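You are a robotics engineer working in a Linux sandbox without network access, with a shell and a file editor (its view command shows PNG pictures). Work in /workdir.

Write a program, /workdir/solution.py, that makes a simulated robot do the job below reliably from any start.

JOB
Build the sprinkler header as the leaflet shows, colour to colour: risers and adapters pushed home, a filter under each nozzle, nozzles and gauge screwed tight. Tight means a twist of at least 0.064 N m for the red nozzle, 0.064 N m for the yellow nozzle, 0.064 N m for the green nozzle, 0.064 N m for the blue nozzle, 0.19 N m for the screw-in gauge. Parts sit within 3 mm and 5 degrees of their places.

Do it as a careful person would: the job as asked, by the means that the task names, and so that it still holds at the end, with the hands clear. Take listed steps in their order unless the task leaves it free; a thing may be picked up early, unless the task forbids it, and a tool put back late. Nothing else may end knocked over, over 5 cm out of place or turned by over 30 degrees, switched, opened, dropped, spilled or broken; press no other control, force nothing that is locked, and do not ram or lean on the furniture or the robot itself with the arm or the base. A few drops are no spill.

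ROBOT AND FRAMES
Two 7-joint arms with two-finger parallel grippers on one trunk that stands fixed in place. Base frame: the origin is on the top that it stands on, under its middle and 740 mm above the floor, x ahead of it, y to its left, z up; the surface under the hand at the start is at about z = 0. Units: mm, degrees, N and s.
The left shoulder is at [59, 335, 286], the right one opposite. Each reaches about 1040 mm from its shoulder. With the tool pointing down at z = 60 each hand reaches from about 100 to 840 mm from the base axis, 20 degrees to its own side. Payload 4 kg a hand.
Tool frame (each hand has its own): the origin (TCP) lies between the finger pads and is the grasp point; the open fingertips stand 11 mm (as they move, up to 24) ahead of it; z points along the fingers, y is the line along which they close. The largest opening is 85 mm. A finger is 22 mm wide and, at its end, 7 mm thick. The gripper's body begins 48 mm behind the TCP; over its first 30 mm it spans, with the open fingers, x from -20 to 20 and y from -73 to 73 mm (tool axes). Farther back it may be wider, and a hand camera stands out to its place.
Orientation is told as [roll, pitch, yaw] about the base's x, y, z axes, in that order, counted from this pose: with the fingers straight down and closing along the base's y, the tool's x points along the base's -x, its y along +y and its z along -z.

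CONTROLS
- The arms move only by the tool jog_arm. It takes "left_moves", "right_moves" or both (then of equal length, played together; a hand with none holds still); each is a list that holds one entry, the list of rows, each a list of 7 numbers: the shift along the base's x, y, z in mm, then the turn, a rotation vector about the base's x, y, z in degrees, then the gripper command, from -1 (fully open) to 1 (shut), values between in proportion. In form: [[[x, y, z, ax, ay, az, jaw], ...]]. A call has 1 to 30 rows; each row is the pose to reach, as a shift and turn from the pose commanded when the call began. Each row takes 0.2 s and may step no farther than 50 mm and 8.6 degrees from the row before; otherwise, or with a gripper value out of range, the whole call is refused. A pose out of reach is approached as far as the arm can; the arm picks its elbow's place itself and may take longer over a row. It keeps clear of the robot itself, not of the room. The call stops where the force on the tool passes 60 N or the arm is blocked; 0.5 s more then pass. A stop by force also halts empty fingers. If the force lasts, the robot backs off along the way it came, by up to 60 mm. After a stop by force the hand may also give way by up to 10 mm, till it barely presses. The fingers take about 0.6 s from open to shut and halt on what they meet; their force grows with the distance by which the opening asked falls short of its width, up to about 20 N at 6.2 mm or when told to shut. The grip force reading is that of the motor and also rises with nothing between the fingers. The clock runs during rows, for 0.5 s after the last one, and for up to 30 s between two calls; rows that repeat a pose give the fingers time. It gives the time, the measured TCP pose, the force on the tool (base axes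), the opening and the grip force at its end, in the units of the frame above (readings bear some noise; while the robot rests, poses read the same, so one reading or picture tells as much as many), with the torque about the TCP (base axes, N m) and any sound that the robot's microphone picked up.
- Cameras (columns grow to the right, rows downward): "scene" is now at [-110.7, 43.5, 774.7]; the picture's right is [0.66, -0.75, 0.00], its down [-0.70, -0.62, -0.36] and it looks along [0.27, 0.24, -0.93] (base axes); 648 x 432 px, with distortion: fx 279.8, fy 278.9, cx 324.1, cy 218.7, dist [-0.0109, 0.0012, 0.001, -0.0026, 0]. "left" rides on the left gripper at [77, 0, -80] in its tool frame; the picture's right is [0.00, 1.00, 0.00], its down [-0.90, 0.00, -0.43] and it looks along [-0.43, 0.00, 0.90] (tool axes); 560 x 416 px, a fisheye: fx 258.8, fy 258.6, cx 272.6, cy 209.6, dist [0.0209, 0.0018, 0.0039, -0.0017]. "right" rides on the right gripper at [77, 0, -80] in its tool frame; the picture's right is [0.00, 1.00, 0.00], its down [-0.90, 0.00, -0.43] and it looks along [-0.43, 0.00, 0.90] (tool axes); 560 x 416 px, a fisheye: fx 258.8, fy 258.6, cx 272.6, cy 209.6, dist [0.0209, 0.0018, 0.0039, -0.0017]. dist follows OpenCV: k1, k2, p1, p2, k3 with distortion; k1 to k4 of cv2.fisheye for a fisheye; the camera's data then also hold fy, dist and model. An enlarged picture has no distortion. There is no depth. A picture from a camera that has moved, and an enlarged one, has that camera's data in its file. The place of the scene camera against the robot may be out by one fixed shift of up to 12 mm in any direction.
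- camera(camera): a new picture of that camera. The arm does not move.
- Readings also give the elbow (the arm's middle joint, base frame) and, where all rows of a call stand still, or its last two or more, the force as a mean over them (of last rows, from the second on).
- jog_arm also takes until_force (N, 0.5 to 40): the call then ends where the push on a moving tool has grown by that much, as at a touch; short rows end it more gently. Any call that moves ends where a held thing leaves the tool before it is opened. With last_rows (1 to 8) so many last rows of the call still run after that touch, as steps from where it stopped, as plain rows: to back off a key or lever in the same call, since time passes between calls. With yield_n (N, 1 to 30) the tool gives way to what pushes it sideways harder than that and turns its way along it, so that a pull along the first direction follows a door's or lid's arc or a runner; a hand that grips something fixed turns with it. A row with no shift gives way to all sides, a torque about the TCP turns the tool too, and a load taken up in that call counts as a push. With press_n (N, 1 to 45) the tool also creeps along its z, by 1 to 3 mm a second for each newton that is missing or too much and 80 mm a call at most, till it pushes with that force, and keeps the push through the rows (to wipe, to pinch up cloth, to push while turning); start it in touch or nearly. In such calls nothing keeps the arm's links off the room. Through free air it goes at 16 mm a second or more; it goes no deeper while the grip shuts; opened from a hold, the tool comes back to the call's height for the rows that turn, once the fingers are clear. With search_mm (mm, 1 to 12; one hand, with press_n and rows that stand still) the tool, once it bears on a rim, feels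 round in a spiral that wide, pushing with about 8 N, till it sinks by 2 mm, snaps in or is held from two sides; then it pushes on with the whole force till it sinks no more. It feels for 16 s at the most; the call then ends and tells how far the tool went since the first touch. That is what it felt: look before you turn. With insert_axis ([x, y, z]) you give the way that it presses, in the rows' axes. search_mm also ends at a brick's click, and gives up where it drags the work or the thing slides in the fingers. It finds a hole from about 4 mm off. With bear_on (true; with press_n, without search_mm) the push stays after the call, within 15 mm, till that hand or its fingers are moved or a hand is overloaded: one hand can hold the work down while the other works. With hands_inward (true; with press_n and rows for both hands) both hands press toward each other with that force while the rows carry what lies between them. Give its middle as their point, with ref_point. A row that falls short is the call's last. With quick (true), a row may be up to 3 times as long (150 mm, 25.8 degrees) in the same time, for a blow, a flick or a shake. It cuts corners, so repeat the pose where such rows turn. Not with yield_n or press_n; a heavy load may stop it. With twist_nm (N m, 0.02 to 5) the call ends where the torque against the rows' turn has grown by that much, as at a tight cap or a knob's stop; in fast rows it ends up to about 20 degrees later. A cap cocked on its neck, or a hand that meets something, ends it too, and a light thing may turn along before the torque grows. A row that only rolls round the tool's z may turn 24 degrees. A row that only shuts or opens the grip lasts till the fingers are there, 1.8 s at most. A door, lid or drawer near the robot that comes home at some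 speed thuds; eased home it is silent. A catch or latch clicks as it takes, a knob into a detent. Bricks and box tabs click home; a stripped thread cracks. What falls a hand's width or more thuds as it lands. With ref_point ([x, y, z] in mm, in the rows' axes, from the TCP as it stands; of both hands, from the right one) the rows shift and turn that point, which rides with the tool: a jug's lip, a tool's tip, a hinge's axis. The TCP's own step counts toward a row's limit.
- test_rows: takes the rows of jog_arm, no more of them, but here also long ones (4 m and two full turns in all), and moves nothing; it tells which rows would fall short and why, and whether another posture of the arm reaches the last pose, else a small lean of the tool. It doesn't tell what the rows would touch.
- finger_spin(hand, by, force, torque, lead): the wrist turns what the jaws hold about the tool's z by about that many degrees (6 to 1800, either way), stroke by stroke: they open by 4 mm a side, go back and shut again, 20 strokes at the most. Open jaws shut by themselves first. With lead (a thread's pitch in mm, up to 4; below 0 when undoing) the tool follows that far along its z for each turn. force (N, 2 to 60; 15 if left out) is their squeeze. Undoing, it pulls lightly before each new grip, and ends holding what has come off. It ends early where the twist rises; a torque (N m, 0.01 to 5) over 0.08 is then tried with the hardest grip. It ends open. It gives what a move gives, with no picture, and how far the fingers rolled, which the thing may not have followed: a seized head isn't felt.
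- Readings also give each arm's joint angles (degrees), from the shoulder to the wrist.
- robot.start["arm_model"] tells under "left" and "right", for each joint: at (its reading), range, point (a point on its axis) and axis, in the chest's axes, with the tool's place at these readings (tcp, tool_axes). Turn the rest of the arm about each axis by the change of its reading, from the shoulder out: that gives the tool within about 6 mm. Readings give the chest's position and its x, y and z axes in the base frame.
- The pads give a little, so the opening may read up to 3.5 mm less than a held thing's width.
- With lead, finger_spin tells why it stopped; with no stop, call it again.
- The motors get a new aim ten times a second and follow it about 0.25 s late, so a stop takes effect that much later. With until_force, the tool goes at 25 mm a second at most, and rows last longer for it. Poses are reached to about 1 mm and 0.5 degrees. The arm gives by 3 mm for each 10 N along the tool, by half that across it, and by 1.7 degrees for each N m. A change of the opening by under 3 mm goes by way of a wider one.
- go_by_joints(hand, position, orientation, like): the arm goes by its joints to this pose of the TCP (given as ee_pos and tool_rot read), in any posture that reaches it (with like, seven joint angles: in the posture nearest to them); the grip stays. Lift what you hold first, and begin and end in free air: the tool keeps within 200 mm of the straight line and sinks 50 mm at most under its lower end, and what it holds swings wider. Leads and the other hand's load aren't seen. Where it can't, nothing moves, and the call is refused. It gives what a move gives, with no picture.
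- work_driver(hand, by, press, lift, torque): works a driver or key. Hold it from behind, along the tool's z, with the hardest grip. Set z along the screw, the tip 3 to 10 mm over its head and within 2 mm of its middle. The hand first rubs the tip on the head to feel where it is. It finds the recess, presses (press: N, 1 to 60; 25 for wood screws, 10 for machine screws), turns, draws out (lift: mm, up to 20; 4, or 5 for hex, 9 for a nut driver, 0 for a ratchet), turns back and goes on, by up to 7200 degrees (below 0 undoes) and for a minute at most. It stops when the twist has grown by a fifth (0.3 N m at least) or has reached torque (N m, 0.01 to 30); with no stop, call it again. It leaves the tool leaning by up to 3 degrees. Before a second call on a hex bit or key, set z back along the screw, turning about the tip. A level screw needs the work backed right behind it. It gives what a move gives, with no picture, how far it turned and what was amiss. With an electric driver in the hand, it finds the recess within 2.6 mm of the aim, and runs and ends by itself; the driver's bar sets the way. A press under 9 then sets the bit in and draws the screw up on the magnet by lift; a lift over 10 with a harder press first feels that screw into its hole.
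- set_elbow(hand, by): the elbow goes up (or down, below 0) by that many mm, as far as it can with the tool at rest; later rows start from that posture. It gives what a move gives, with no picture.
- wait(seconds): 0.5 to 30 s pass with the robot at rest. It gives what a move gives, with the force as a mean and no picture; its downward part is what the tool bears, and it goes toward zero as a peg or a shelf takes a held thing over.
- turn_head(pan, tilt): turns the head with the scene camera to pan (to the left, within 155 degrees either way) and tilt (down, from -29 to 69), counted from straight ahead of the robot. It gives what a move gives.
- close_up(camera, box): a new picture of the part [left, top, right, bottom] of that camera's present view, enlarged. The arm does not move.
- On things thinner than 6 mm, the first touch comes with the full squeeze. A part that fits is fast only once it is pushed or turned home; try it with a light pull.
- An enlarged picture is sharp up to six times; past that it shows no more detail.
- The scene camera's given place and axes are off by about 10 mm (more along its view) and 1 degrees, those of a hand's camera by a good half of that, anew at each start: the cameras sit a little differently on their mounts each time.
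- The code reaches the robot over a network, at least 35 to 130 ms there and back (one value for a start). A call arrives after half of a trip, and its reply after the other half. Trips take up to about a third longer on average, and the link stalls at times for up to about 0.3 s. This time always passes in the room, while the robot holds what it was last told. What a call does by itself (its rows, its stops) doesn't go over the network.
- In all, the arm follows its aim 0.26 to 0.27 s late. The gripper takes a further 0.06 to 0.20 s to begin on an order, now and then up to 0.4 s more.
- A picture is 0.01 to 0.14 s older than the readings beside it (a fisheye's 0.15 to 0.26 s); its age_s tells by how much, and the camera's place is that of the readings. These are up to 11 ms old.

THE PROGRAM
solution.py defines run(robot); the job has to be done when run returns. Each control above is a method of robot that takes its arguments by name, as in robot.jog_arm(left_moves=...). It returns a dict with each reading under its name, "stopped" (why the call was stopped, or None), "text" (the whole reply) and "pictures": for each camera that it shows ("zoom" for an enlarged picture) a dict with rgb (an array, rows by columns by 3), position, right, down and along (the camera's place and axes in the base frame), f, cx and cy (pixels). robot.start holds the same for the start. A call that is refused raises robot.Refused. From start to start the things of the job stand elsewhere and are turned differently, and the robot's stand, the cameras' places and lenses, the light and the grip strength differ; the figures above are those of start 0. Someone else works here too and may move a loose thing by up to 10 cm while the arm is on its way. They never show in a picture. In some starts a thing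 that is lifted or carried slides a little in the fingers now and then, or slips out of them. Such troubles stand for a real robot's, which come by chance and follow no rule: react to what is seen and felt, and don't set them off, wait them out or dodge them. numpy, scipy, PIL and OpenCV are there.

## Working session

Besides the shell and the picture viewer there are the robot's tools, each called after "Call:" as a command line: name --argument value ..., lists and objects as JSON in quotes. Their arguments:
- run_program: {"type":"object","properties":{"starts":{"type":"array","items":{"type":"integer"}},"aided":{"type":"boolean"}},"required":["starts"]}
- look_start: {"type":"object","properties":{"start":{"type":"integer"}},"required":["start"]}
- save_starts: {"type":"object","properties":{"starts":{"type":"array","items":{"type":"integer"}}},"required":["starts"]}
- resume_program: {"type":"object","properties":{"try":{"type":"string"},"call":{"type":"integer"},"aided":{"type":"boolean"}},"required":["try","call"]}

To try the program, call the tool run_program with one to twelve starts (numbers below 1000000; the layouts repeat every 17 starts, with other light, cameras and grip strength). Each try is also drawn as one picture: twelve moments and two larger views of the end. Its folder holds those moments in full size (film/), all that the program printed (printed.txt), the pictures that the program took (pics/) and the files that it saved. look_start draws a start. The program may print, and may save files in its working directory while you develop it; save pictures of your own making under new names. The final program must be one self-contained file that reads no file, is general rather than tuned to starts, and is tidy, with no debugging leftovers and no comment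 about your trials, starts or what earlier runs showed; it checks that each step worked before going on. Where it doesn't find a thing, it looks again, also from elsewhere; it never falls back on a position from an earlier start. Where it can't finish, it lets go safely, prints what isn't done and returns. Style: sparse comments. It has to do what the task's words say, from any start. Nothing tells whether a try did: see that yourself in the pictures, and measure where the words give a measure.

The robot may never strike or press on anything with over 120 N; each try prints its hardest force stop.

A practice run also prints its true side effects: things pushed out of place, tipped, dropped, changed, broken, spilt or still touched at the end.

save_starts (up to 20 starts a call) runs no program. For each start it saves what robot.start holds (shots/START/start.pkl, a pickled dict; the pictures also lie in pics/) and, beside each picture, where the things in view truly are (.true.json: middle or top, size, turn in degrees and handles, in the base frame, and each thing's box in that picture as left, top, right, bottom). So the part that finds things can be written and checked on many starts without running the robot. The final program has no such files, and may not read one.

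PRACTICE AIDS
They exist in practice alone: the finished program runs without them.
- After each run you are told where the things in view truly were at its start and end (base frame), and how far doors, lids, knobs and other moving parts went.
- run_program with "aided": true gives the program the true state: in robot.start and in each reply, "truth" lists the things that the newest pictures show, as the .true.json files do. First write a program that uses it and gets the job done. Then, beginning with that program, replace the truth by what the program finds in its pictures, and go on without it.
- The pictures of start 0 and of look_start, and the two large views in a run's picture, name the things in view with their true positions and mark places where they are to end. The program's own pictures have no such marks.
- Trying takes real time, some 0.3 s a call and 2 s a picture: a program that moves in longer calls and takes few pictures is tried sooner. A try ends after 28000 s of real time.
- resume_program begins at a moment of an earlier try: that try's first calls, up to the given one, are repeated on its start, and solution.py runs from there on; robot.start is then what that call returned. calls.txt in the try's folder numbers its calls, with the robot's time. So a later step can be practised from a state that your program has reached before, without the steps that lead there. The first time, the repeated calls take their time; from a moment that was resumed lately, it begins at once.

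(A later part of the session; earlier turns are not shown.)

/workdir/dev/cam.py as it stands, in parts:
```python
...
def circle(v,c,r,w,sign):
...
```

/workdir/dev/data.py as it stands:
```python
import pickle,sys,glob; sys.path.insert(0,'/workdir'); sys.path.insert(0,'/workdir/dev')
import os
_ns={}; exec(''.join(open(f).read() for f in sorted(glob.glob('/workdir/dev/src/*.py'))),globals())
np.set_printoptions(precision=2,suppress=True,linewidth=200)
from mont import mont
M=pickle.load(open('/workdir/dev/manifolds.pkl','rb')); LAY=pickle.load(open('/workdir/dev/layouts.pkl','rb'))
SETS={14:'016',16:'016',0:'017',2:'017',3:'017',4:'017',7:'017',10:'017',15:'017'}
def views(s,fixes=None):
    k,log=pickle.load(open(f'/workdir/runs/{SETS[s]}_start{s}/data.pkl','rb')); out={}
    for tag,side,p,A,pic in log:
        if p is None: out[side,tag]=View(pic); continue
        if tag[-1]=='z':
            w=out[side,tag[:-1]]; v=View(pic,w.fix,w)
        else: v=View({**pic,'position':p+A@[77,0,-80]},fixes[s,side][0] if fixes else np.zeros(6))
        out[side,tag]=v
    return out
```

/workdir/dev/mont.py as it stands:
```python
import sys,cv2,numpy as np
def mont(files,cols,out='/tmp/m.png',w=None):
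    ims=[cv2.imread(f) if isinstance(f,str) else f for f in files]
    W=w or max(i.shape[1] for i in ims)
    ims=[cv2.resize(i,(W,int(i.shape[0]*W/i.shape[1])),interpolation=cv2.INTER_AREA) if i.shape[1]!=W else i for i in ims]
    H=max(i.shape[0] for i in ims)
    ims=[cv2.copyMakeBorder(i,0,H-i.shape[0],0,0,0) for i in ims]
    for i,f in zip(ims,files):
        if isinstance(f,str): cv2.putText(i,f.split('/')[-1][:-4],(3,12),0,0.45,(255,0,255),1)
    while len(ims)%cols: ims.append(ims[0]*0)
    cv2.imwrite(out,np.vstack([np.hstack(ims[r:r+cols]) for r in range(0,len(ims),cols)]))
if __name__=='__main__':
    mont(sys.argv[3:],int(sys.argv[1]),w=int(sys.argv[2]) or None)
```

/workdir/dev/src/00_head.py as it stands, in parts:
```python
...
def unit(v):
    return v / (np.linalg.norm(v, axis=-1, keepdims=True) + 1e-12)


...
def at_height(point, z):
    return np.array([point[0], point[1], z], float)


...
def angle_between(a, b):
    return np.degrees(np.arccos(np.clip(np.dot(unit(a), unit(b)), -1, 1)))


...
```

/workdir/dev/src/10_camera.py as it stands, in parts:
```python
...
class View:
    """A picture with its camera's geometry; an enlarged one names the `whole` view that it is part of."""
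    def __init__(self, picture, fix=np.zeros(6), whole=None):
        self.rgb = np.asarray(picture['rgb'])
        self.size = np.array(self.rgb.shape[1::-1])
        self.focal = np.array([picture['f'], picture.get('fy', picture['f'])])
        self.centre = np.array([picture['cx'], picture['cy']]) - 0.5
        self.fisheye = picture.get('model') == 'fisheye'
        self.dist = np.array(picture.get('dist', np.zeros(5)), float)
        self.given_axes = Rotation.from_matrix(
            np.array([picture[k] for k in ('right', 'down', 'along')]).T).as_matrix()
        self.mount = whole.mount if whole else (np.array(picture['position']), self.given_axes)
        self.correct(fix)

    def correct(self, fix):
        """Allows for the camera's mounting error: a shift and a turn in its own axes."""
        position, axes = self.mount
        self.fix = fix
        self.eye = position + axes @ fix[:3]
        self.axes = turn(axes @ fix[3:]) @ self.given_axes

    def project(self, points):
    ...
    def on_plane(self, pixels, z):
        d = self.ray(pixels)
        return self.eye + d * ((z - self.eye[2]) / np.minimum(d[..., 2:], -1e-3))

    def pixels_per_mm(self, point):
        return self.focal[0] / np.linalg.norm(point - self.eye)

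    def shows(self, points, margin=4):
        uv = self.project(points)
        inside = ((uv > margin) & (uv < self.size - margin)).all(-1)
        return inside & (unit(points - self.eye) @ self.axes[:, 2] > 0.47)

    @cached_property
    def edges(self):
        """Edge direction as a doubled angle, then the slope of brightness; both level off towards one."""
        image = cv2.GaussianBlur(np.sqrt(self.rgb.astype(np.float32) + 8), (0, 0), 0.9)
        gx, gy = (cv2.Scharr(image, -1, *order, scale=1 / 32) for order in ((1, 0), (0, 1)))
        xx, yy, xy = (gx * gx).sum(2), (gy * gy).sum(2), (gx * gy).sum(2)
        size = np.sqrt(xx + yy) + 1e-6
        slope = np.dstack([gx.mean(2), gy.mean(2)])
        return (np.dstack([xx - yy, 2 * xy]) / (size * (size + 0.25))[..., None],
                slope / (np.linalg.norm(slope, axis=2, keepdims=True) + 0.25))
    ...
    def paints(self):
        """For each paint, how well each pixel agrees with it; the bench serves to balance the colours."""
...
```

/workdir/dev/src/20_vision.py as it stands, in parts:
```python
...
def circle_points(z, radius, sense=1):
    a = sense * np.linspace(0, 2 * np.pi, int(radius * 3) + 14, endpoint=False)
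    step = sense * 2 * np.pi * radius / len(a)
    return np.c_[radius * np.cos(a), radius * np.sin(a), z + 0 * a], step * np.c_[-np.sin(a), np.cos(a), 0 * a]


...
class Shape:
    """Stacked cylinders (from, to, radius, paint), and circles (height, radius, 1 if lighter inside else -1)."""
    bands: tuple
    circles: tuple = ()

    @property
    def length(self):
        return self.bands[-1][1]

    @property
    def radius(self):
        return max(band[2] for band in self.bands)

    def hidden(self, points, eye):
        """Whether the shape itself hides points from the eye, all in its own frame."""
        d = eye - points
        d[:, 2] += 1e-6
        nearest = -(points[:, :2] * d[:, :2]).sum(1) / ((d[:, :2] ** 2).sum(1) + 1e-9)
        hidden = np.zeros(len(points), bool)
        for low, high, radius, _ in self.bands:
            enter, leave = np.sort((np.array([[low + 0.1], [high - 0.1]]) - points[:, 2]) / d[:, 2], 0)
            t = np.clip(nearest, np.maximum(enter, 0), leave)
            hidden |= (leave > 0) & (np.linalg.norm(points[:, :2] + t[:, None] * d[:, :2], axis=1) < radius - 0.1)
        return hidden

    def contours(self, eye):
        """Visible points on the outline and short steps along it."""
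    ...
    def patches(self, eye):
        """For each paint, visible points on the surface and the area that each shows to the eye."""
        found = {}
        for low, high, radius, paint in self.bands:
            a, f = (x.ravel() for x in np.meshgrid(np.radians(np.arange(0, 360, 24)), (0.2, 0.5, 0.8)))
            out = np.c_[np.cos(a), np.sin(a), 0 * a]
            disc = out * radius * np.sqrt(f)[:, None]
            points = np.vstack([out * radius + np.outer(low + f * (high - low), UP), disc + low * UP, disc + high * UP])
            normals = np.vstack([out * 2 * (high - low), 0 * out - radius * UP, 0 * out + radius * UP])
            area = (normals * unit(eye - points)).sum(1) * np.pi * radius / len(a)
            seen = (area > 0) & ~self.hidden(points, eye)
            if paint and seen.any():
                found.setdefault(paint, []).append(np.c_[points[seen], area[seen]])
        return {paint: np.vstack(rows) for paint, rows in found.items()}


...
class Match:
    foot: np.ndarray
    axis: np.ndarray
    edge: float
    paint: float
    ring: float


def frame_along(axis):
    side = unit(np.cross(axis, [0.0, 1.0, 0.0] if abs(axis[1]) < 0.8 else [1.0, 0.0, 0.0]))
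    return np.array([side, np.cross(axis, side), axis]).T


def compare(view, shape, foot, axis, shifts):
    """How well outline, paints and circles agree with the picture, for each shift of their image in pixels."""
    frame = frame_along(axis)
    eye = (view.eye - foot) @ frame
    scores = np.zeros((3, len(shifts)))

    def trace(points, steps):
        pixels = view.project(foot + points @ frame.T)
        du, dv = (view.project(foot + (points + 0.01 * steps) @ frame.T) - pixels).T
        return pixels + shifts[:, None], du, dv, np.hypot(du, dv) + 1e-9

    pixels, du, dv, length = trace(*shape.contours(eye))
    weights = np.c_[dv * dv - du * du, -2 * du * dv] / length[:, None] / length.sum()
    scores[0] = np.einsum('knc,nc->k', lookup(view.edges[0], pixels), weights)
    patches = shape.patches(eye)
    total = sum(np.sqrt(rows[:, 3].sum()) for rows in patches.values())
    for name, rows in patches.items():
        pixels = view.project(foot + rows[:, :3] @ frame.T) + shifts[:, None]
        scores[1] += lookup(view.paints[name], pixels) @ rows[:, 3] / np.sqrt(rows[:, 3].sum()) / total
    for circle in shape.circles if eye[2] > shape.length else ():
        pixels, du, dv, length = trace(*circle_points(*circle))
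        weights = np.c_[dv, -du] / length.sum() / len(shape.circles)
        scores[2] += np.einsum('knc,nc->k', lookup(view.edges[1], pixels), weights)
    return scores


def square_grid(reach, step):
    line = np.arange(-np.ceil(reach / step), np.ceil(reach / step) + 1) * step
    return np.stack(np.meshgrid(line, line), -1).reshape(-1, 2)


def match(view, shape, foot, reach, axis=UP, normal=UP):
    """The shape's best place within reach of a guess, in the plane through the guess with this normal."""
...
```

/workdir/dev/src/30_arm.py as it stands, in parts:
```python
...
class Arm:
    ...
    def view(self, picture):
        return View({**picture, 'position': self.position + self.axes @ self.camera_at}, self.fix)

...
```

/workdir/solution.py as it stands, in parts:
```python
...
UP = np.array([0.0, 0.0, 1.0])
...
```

View /tmp/m.png

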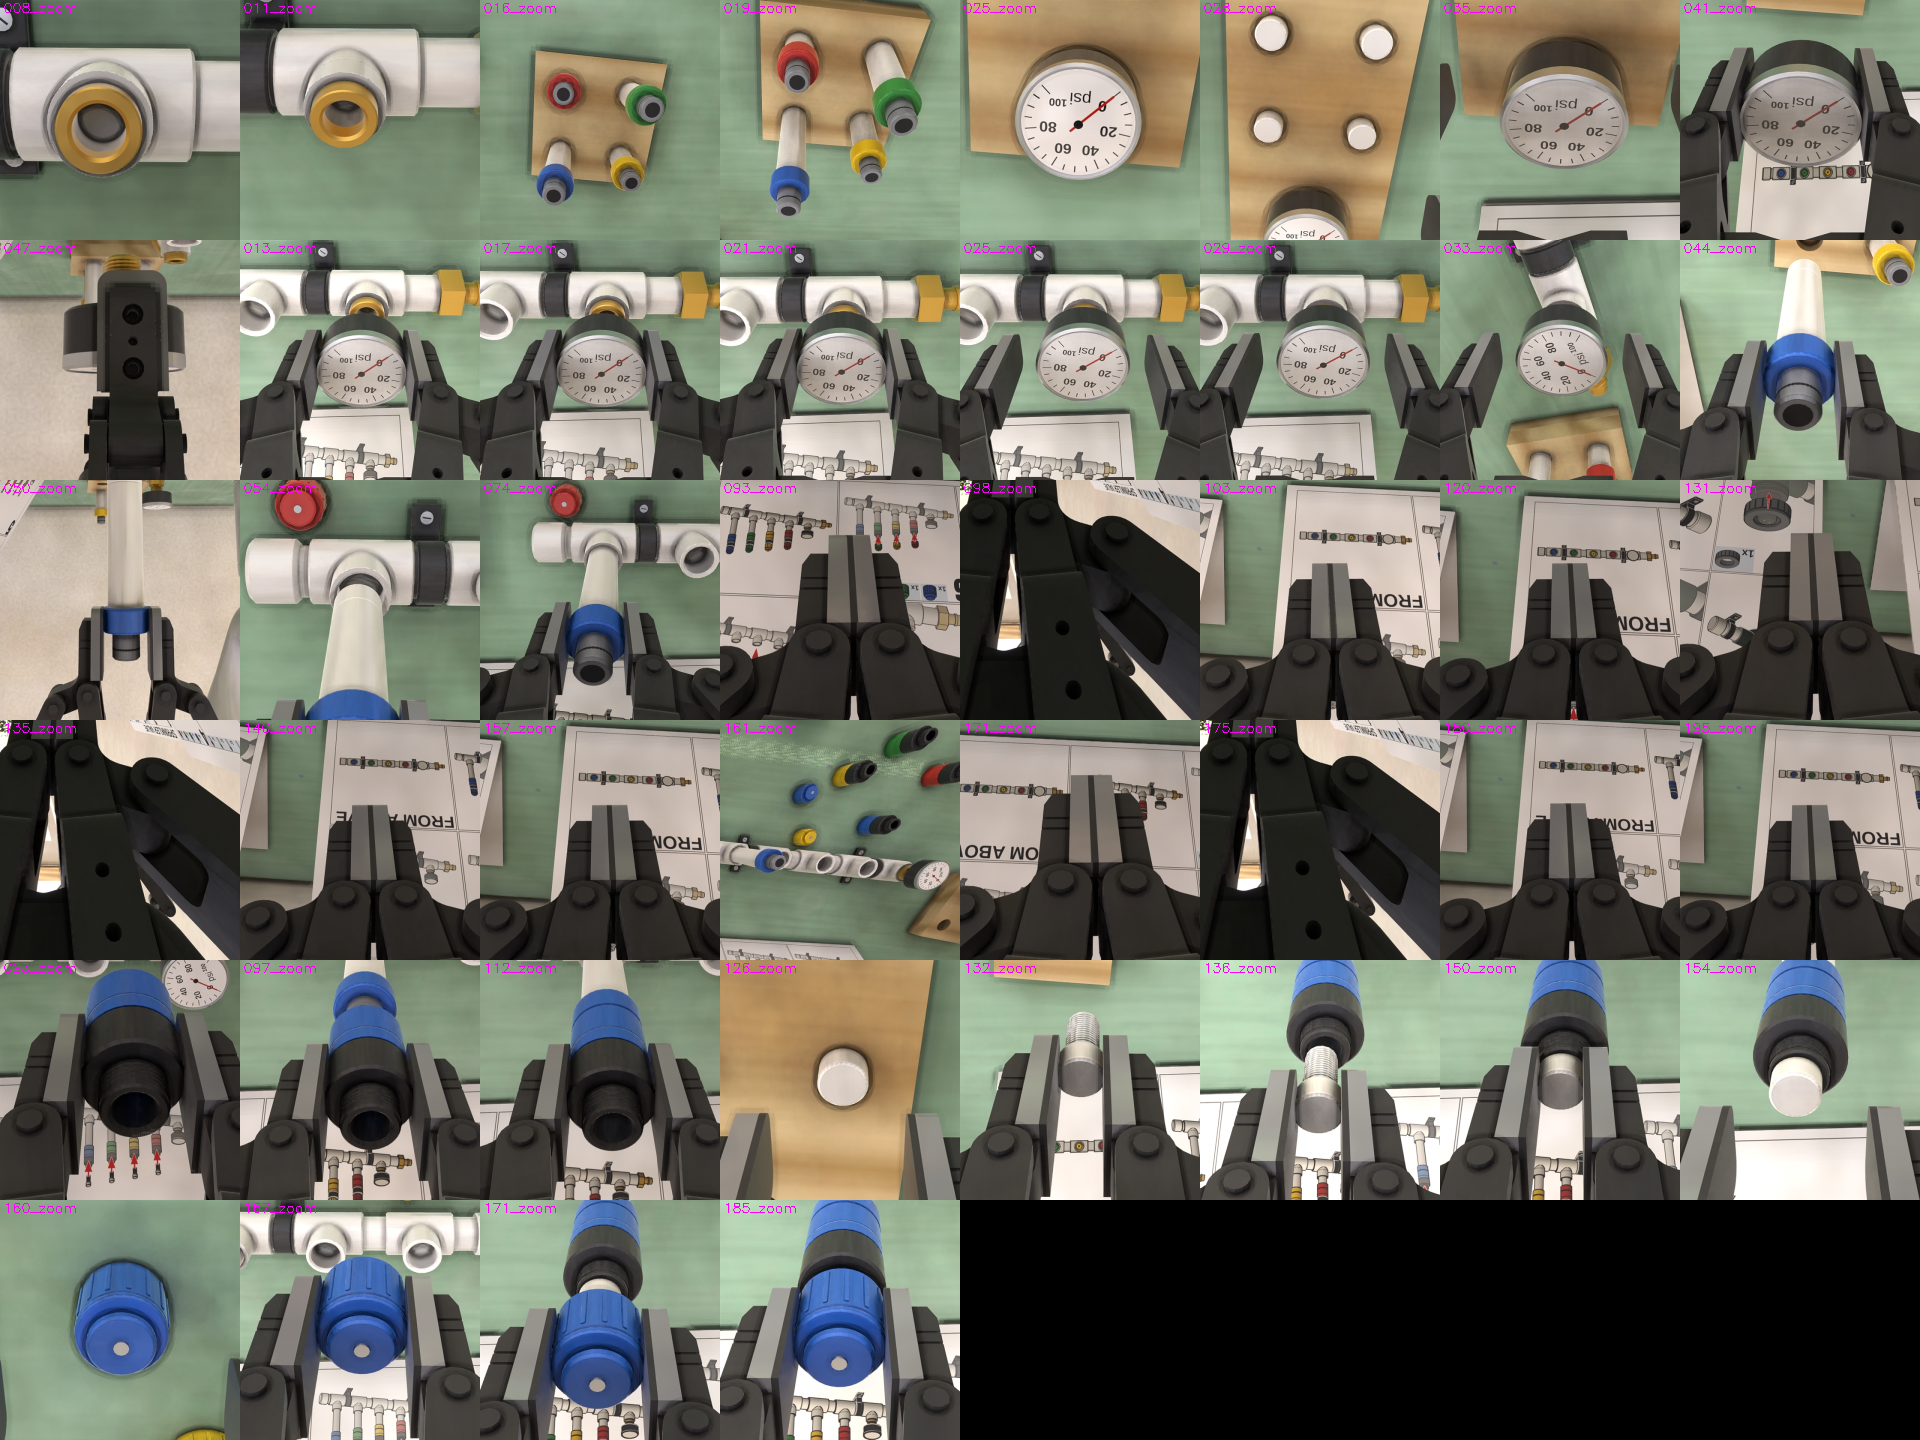

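```bash
cd /workdir; cat > dev/src/25_parts.py <<'E'
# ---------------------------------------------------------------- the parts

ORDER = ('red', 'yellow', 'green', 'blue')
RISER_LENGTH = dict(zip(ORDER, (65.0, 83.0, 101.0, 119.0)))


def shape_of(kind, colour):
    if kind == 'riser':
        n = RISER_LENGTH[colour]
        return Shape(((0, n - 29, 10.7, 'white'), (n - 29, n - 15, 13.7, colour), (n - 15, n, 8.0, None)),
                     ((n, 5.0, -1),))
    return {
        'gauge': Shape(((0, 18, 6.5, 'brass'), (18, 35, 21.3, 'black'), (35, 40, 21.5, 'grey')), ((40, 19.7, 1), (40, 1.6, -1))),
        'adapter': Shape(((0, 24, 13.5, colour), (24, 38, 13.5, 'black'), (38, 48, 8.5, 'black')), ((48, 6.0, -1),)),
        'filter': Shape(((0, 21, 5.3, None), (21, 30, 7.0, 'grey')), ((30, 7.0, 1),)),
        'nozzle': Shape(((0, 19, 12.3, colour), (19, 25, 8.5, colour)), ((25, 1.8, 1),)),
    }[kind]


E
cat >> dev/data.py <<'E'
import json
def load(f,fix=np.zeros(6)):
    p=json.load(open(f[:-4]+'.json')); p['rgb']=cv2.imread(f)[:,:,::-1].copy(); return View(p,fix)
def draw(im,v,sh,foot,axis=UP,col=(255,0,255),k=1):
    fr=frame_along(axis); P=np.vstack([sh.contours((v.eye-foot)@fr)[0]]+[circle_points(*c)[0] for c in sh.circles])
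    for q in ((v.project(foot+P@fr.T)+.5)*k-.5).round().astype(int):
        if 0<=q[0]<im.shape[1] and 0<=q[1]<im.shape[0]: cv2.circle(im,tuple(q.tolist()),1 if im.shape[0]>500 else 0,col,-1)
E
cat > /tmp/t.py <<'E'
exec(open('/workdir/dev/data.py').read())
fix=np.array([4.82,-1.49,-9.91,-0.17,0.24,-0.57]); out=[]
for f,kind,col,z in (('007_start6/pics/044','riser','blue',None),('004_start6/pics/035','gauge',0,22),('011_start6/pics/093','adapter','blue',None),('012_start6/pics/132','filter',0,None),('012_start6/pics/160','nozzle','blue',0),('012_start6/pics/167','nozzle','blue',None)):
    v=load(f'runs/{f}_zoom.png',fix); sh=shape_of(kind,col); p,A=v.mount
    x=-unit(at_height(A[:,2],0)); tcp=p-77*x-80*UP
    foot=tcp-UP*dict(riser=115,adapter=43,filter=45,nozzle=29)[kind] if z is None else v.on_plane(np.array([280.,280]),z+sh.length)-sh.length*UP
    m=match(v,sh,foot,10)
    r=minimize(lambda q:-compare(v,sh,q,UP,np.zeros((1,2)))[[0,2],0].sum(),m.foot,method='Nelder-Mead',options=dict(initial_simplex=m.foot+np.vstack([0*UP,np.eye(3)[:2]*.5,2*unit(v.eye-m.foot-sh.length*UP)])))
    print(kind,m.foot-foot,r.x-foot,compare(v,sh,r.x,UP,np.zeros((1,2))).T)
    im=v.rgb[:,:,::-1].copy(); im=(255*(im/255)**.6).astype(np.uint8); draw(im,v,sh,r.x); out.append(im)
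mont(out,3)
E
python3 /tmp/t.py
```

```text
riser [1.15 0.51 0.  ] [ 2.63  0.39 -1.52] [[0.41 0.93 0.79]]
gauge [2.41 1.25 0.  ] [ 4.52  1.23 -1.66] [[0.51 0.87 0.68]]
adapter [-1.6   6.39  0.  ] [-1.62  6.39  0.01] [[0.16 0.91 0.25]]
filter [10.75  0.05  0.  ] [10.71  0.05  0.04] [[0.27 0.94 0.2 ]]
nozzle [ 8.3  0.2 -0. ] [ 8.76  0.16 -0.72] [[0.56 0.98 0.66]]
nozzle [0.78 0.56 0.  ] [-2.18  0.72  3.26] [[0.4  0.91 0.74]]
```

View /tmp/m.png

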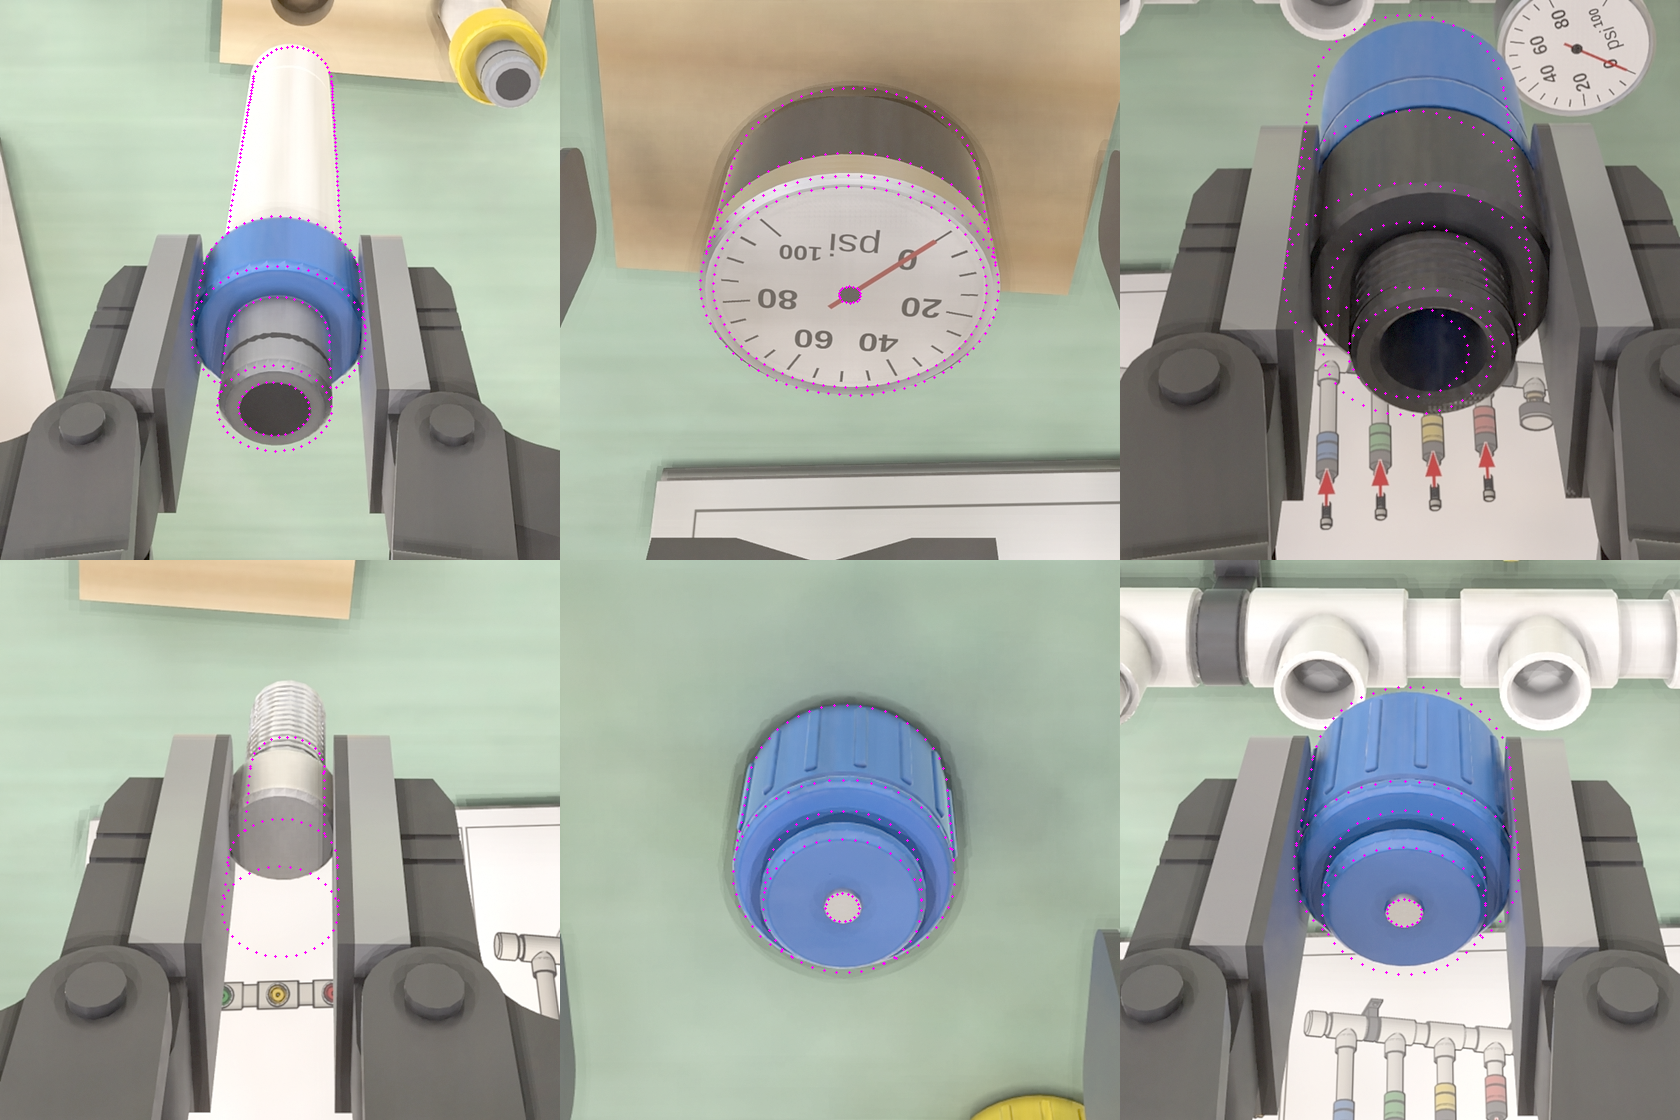

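```bash
cd /workdir; python3 - <<'E'
p='dev/src/10_camera.py'; s=open(p).read()
a=s.index("    @cached_property\n    def edges"); b=s.index("    @cached_property\n    def paints")
s=s[:a]+'''    def edges(self, point):
        """Edge direction as a doubled angle, and the slope of brightness; both level off towards one."""
        blur = float(np.clip(round(0.5 * self.pixels_per_mm(point)) / 2, 0.9, 2.5))
        if blur not in self.edge_maps:
            image = cv2.GaussianBlur(np.sqrt(self.rgb.astype(np.float32) + 8), (0, 0), blur)
            gx, gy = (cv2.Scharr(image, -1, *order, scale=blur / 29) for order in ((1, 0), (0, 1)))
            xx, yy, xy = (gx * gx).sum(2), (gy * gy).sum(2), (gx * gy).sum(2)
            size = np.sqrt(xx + yy) + 1e-6
            slope = np.dstack([gx.mean(2), gy.mean(2)])
            self.edge_maps[blur] = (np.dstack([xx - yy, 2 * xy]) / (size * (size + 0.25))[..., None],
                                    slope / (np.linalg.norm(slope, axis=2, keepdims=True) + 0.25))
        return self.edge_maps[blur]

'''+s[b:]
s=s.replace("        self.correct(fix)\n\n","        self.edge_maps = {}\n        self.correct(fix)\n\n")
open(p,'w').write(s)
p='dev/src/20_vision.py'; s=open(p).read()
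s=s.replace("view.edges[0]","directions").replace("view.edges[1]","slopes").replace("    scores = np.zeros((3, len(shifts)))\n","    scores = np.zeros((3, len(shifts)))\n    directions, slopes = view.edges(foot)\n")
open(p,'w').write(s)
E
cat > /tmp/t.py <<'E'
exec(open('/workdir/dev/data.py').read())
F=pickle.load(open('dev/fixes.pkl','rb')); C=dict(r='red',y='yellow',g='green',b='blue')
def ad(p,c): return Shape(((0,p[0],p[1],c),(p[0],p[2],p[1],'black'),(p[2],48,p[3],'black')),((48,p[4],-1),))
def no(p,c): return Shape(((0,p[0],p[1],c),(p[0],25,p[2],c)),((25,p[3],1),))
for code,mk,p in (('a',ad,[24,13.5,38,8.5,6.]),('n',no,[19,12.3,8.5,1.8])):
    items=[]
    for s in (16,7,3,14,4):
        V=views(s,F)
        for (side,t),v in V.items():
            if t[-1]!='z': continue
            for n,q,_ in LAY[s]:
                q=at_height(q,0)
                if n[1]==code and v.shows(q,60) and v.shows(q+48*UP,60) and 12<angle_between(v.eye-q,UP)<35 and v.pixels_per_mm(q)>1.9: items.append([v,C[n[0]],q,q])
    items=items[:14]; p=np.array(p,float)
    for it in range(2):
        for i in items: m=match(i[0],mk(p,i[1]),i[3],3); i[2]=m.foot
        sc=lambda p:np.mean([compare(v,mk(p,c),q,UP,square_grid(1,1))[[0,2]].sum(0).max() for v,c,q,_ in items])
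        for k in range(len(p)):
            ds=np.linspace(-1,1,9)*(4 if p[k]>15 else .8)/(1+it); p[k]+=ds[np.argmax([sc(p+d*np.eye(len(p))[k]) for d in ds])]
        print(code,len(items),p,sc(p))
    print(np.array([i[2]-i[3] for i in items])[:,:2].round(1).tolist())
E
python3 /tmp/t.py
```

```text
a 6 [23.  13.3 40.   8.1  5.4] 1.3322608434386283
a 6 [22.5 13.  39.5  8.1  5.5] 1.3534537215037101
[[1.2, -0.2], [1.4, 0.7], [0.5, 1.5], [0.8, -0.5], [1.5, -1.2], [-0.6, -1.5]]
n 13 [21.  12.1  8.3  1.8] 1.398522823014075
n 13 [21.  12.1  8.3  1.9] 1.4005639427637406
[[0.5, 0.6], [-0.2, 0.2], [-0.0, 0.9], [-0.4, 0.1], [0.7, -0.5], [-0.4, -0.9], [-0.3, -0.8], [0.1, 0.0], [0.1, 0.1], [0.4, 0.3], [-1.6, 1.2], [-0.7, -0.4], [-0.4, -1.0]]
```

```bash
cd /workdir; cat > dev/src/25_parts.py <<'E'
# ---------------------------------------------------------------- the parts

ORDER = ('red', 'yellow', 'green', 'blue')
RISER_LENGTH = dict(zip(ORDER, (65.0, 83.0, 101.0, 119.0)))
RACK_TOP = 32.0
RACKED_FOOT = {'riser': 10.0, 'filter': 12.0, 'gauge': 22.0}


def shape_of(kind, colour):
    n = RISER_LENGTH.get(colour, 0)
    return {
        'gauge': Shape(((0, 18, 6.5, 'brass'), (18, 35, 21.3, 'black'), (35, 40, 21.5, 'grey')),
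                       ((40, 19.7, 1), (40, 1.6, -1))),
        'riser': Shape(((0, n - 29, 10.7, 'grey'), (n - 29, n - 15, 13.7, colour), (n - 15, n, 7.8, None)),
                       ((n, 5.0, -1),)),
        'adapter': Shape(((0, 22.5, 13.3, colour), (22.5, 39.5, 13.3, 'black'), (39.5, 48, 8.2, 'black')),
                         ((48, 5.6, -1),)),
        'filter': Shape(((0, 21, 5.3, None), (21, 30, 7.0, 'grey'))),
        'nozzle': Shape(((0, 21, 12.1, colour), (21, 25, 8.3, colour)), ((25, 1.8, 1),)),
    }[kind]


def blobs(view, paint, z, least, most):
    """The middles of patches of a paint, taken to lie at height z, whose area in square mm is in range."""
    _, _, stats, pixels = cv2.connectedComponentsWithStats((view.paints[paint] > 0.5).astype(np.uint8))
    points = view.on_plane(pixels, z)
    areas = stats[:, cv2.CC_STAT_AREA] * (np.linalg.norm(points - view.eye, axis=1) / view.focal[0]) ** 2
    return points[1:][((areas > least) & (areas < most) & view.shows(points))[1:]]


def spot_standing(view, kind, colour, wanted):
    """All that may be this part, standing as it was laid out, at places that are `wanted`."""
    shape, foot = shape_of(kind, colour), RACKED_FOOT.get(kind, 0.0)
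    shape = shape.standing_on('brass', RACK_TOP - foot) if foot else shape.standing_on('bench', 0)
    if colour:
        low, high = next(band[:2] for band in shape.bands if band[3] == colour)
        seeds = blobs(view, colour, foot + (low + high) / 2, 25, 2500)
    else:
        seeds = blobs(view, 'white', foot + shape.length, *((60, 500) if kind == 'filter' else (400, 2500)))
    return [match(view, shape, at_height(seed, foot), 14) for seed in seeds if wanted(seed)]


E
python3 - <<'E'
p='/workdir/dev/src/20_vision.py'; s=open(p).read()
s=s.replace('''    circles: tuple = ()

''','''    circles: tuple = ()
    ground: tuple = ()

''',1)
s=s.replace('''    def hidden(self''','''    def standing_on(self, paint, height):
        """What shows of the shape above a surface of this paint."""
        bands = tuple((max(low, height), high, *rest) for low, high, *rest in self.bands if high > height)
        return Shape(bands, self.circles, (paint, height))

    def hidden(self''',1)
s=s.replace('''        return {paint: np.vstack(rows)''','''        if self.ground:
            points = circle_points(self.ground[1], self.radius + 5)[0][::2]
            points = points[~self.hidden(points, eye)]
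            found.setdefault(self.ground[0], []).append(np.c_[points, np.full(len(points), 8.0)])
        return {paint: np.vstack(rows)''')
s=s.replace('''    ring: float
''','''    ring: float

    @property
    def score(self):
        return self.paint * (self.edge + max(self.ring, self.edge))
''')
open(p,'w').write(s)
E
cat > /tmp/t.py <<'E'
exec(open('/workdir/dev/data.py').read()); import time
F=pickle.load(open('dev/fixes.pkl','rb')); C=dict(r='red',y='yellow',g='green',b='blue')
for s in SETS:
    V=views(s,F); m=F[s,'left'][1]; t0=time.time(); o=[]
    wanted=lambda p:abs(p[1]-m[1])<520 and -330<p[0]-m[0]<170
    for kind,col in [(k,c) for k in('riser','adapter','nozzle') for c in ORDER]+[('filter',None),('gauge',None)]:
        ms=[f for (sd,t),v in V.items() if t in('rack','mid','calA','calB') for f in spot_standing(v,kind,col,wanted)]
        T=[np.array(q[:2]) for n,q,_ in LAY[s] if n==(col[0]+kind[0] if col else 'fs')]
        if kind=='gauge': T=[max(ms,key=lambda f:f.score).foot[:2]]
        good=[[f.score for f in ms if np.linalg.norm(f.foot[:2]-q)<6] for q in T]; bad=[f.score for f in ms if min(np.linalg.norm(f.foot[:2]-q) for q in T)>12]
        o.append('%s%s %d/%d/%d'%((col or '_')[0],kind[0],min(len(g) for g in good),100*min(max(g+[0]) for g in good),100*max(bad+[0])))
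    print(s,round(time.time()-t0),'|'.join(o))
E
python3 /tmp/t.py
```

```text
14 10 rr 5/83/22|yr 2/74/32|gr 2/77/22|br 2/83/18|ra 5/111/25|ya 4/108/39|ga 6/129/44|ba 8/132/41|rn 6/101/44|yn 8/120/32|gn 6/100/46|bn 8/123/54|_f 2/64/54|_g 2/117/39
16 12 rr 3/80/16|yr 3/89/24|gr 2/65/27|br 3/100/25|ra 6/125/25|ya 8/137/35|ga 5/131/39|ba 8/136/52|rn 7/122/45|yn 8/112/49|gn 6/98/50|bn 8/101/58|_f 3/60/76|_g 6/138/41
0 15 rr 3/109/27|yr 2/74/28|gr 2/84/42|br 2/104/26|ra 6/118/41|ya 8/131/41|ga 7/127/23|ba 8/135/57|rn 6/98/42|yn 7/123/57|gn 7/100/47|bn 8/129/51|_f 4/57/71|_g 4/130/41
2 14 rr 5/97/20|yr 2/86/50|gr 3/75/20|br 2/100/88|ra 6/124/35|ya 7/137/70|ga 6/125/57|ba 6/125/54|rn 7/126/55|yn 7/109/61|gn 7/106/44|bn 8/130/46|_f 5/80/61|_g 6/144/43
3 12 rr 3/88/31|yr 1/100/38|gr 2/94/15|br 3/85/14|ra 5/120/30|ya 8/105/41|ga 5/133/58|ba 7/128/56|rn 5/131/39|yn 8/123/47|gn 6/117/50|bn 7/124/61|_f 4/97/109|_g 4/124/47
4 13 rr 5/74/16|yr 2/87/35|gr 3/92/24|br 3/98/32|ra 4/107/27|ya 3/94/33|ga 6/122/43|ba 7/135/60|rn 8/121/30|yn 7/107/24|gn 6/113/52|bn 8/121/49|_f 3/76/77|_g 6/140/46
7 11 rr 3/75/18|yr 3/74/29|gr 2/92/13|br 2/99/11|ra 4/116/36|ya 6/123/34|ga 5/122/60|ba 6/126/48|rn 4/118/57|yn 6/125/40|gn 6/113/71|bn 6/126/89|_f 1/88/62|_g 4/127/43
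10 12 rr 5/82/22|yr 1/71/33|gr 1/87/19|br 1/99/25|ra 3/125/28|ya 5/117/31|ga 6/130/55|ba 7/120/55|rn 7/126/50|yn 8/125/32|gn 7/111/59|bn 7/113/45|_f 3/99/58|_g 4/128/41
15 13 rr 5/92/21|yr 3/82/38|gr 1/98/23|br 2/100/27|ra 7/137/33|ya 7/132/36|ga 6/132/55|ba 6/136/51|rn 6/125/48|yn 7/127/51|gn 7/95/54|bn 5/125/58|_f 3/87/91|_g 4/123/40
```

```bash
cd /workdir
grep -h "finger_spin" runs/006*/printed.txt runs/012*/printed.txt runs/015*/printed.txt | cut -c1-520 | awk 'NR==1||NR==3||NR>5' | tail -5; grep -h -i -B7 "snap" runs/007*/printed.txt | cut -c1-230 | head -9
```

```text
finger_spin{'hand': 'left', 'by': 720, 'force': 30, 'torque': 0.25, 'lead': 1.5} 101.2 [250.1, 219.8, 104.8] [0.8, 0.1, 0.2] F [-0.2, -0.5, -0.3] T [0.05, 0.02, 0.03] gap 63.3 0.0  ['fingers rolled: 720.0', 'strokes: 6']
finger_spin{'hand': 'left', 'by': 720, 'force': 30, 'torque': 0.25, 'lead': 1.5} 239.5 [249.6, 219.4, 102.2] [0.1, -0.6, 71.7] F [-0.2, 0.2, 0.1] T [0.0, 0.04, 0.02] gap 62.4 0.0 the twist at the wrist rose to the torque asked for ['fingers rolled: 686.0', 'strokes: 7', 'stopped: the twist at the wrist rose to the torque asked for']
rel [0, 0, -2.5]  263.3 [250.2, -60.5, 173.7] [0.2, 0.3, 0.2] F [-1.5, 1.8, 3.1] T [0.15, 0.06, -0.01] gap 27.4 31.0  
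rel [0, 0, -2.5]  264.5 [250.0, -60.7, 171.3] [0.2, 0.1, 0.3] F [1.1, 1.4, 4.3] T [0.22, 0.04, 0.0] gap 27.4 30.7  
rel [0, 0, -2.5]  265.7 [249.9, -60.8, 169.5] [0.3, 0.1, 0.3] F [-0.1, 1.6, 3.8] T [0.25, 0.03, 0.02] gap 27.4 30.6  
rel [0, 0, -2.5]  266.9 [250.0, -60.4, 168.2] [0.1, 0.1, 0.3] F [-0.3, 0.9, 6.9] T [0.19, 0.03, -0.01] gap 27.4 31.1  
rel [0, 0, -2.5]  268.1 [250.2, -61.3, 167.0] [0.2, 0.0, 0.3] F [-0.2, 2.3, 12.1] T [0.3, 0.02, 0.0] gap 27.4 30.9  
rel [0, 0, -2.5]  269.3 [250.8, -61.8, 166.3] [0.1, 0.0, 0.3] F [-0.7, 2.2, 13.7] T [0.29, 0.01, -0.03] gap 27.4 30.9  
rel [0, 0, -2.5]  270.5 [251.0, -61.9, 163.6] [0.0, -0.1, 0.3] F [0.2, 2.0, 13.4] T [0.21, 0.01, 0.02] gap 27.4 30.6  
rel [0, 0, -2.5]  271.7 [250.7, -62.2, 162.1] [0.0, -0.2, 0.3] F [-0.8, 2.8, 15.9] T [0.26, -0.08, 0.05] gap 27.4 31.0  ['heard: snap']
```

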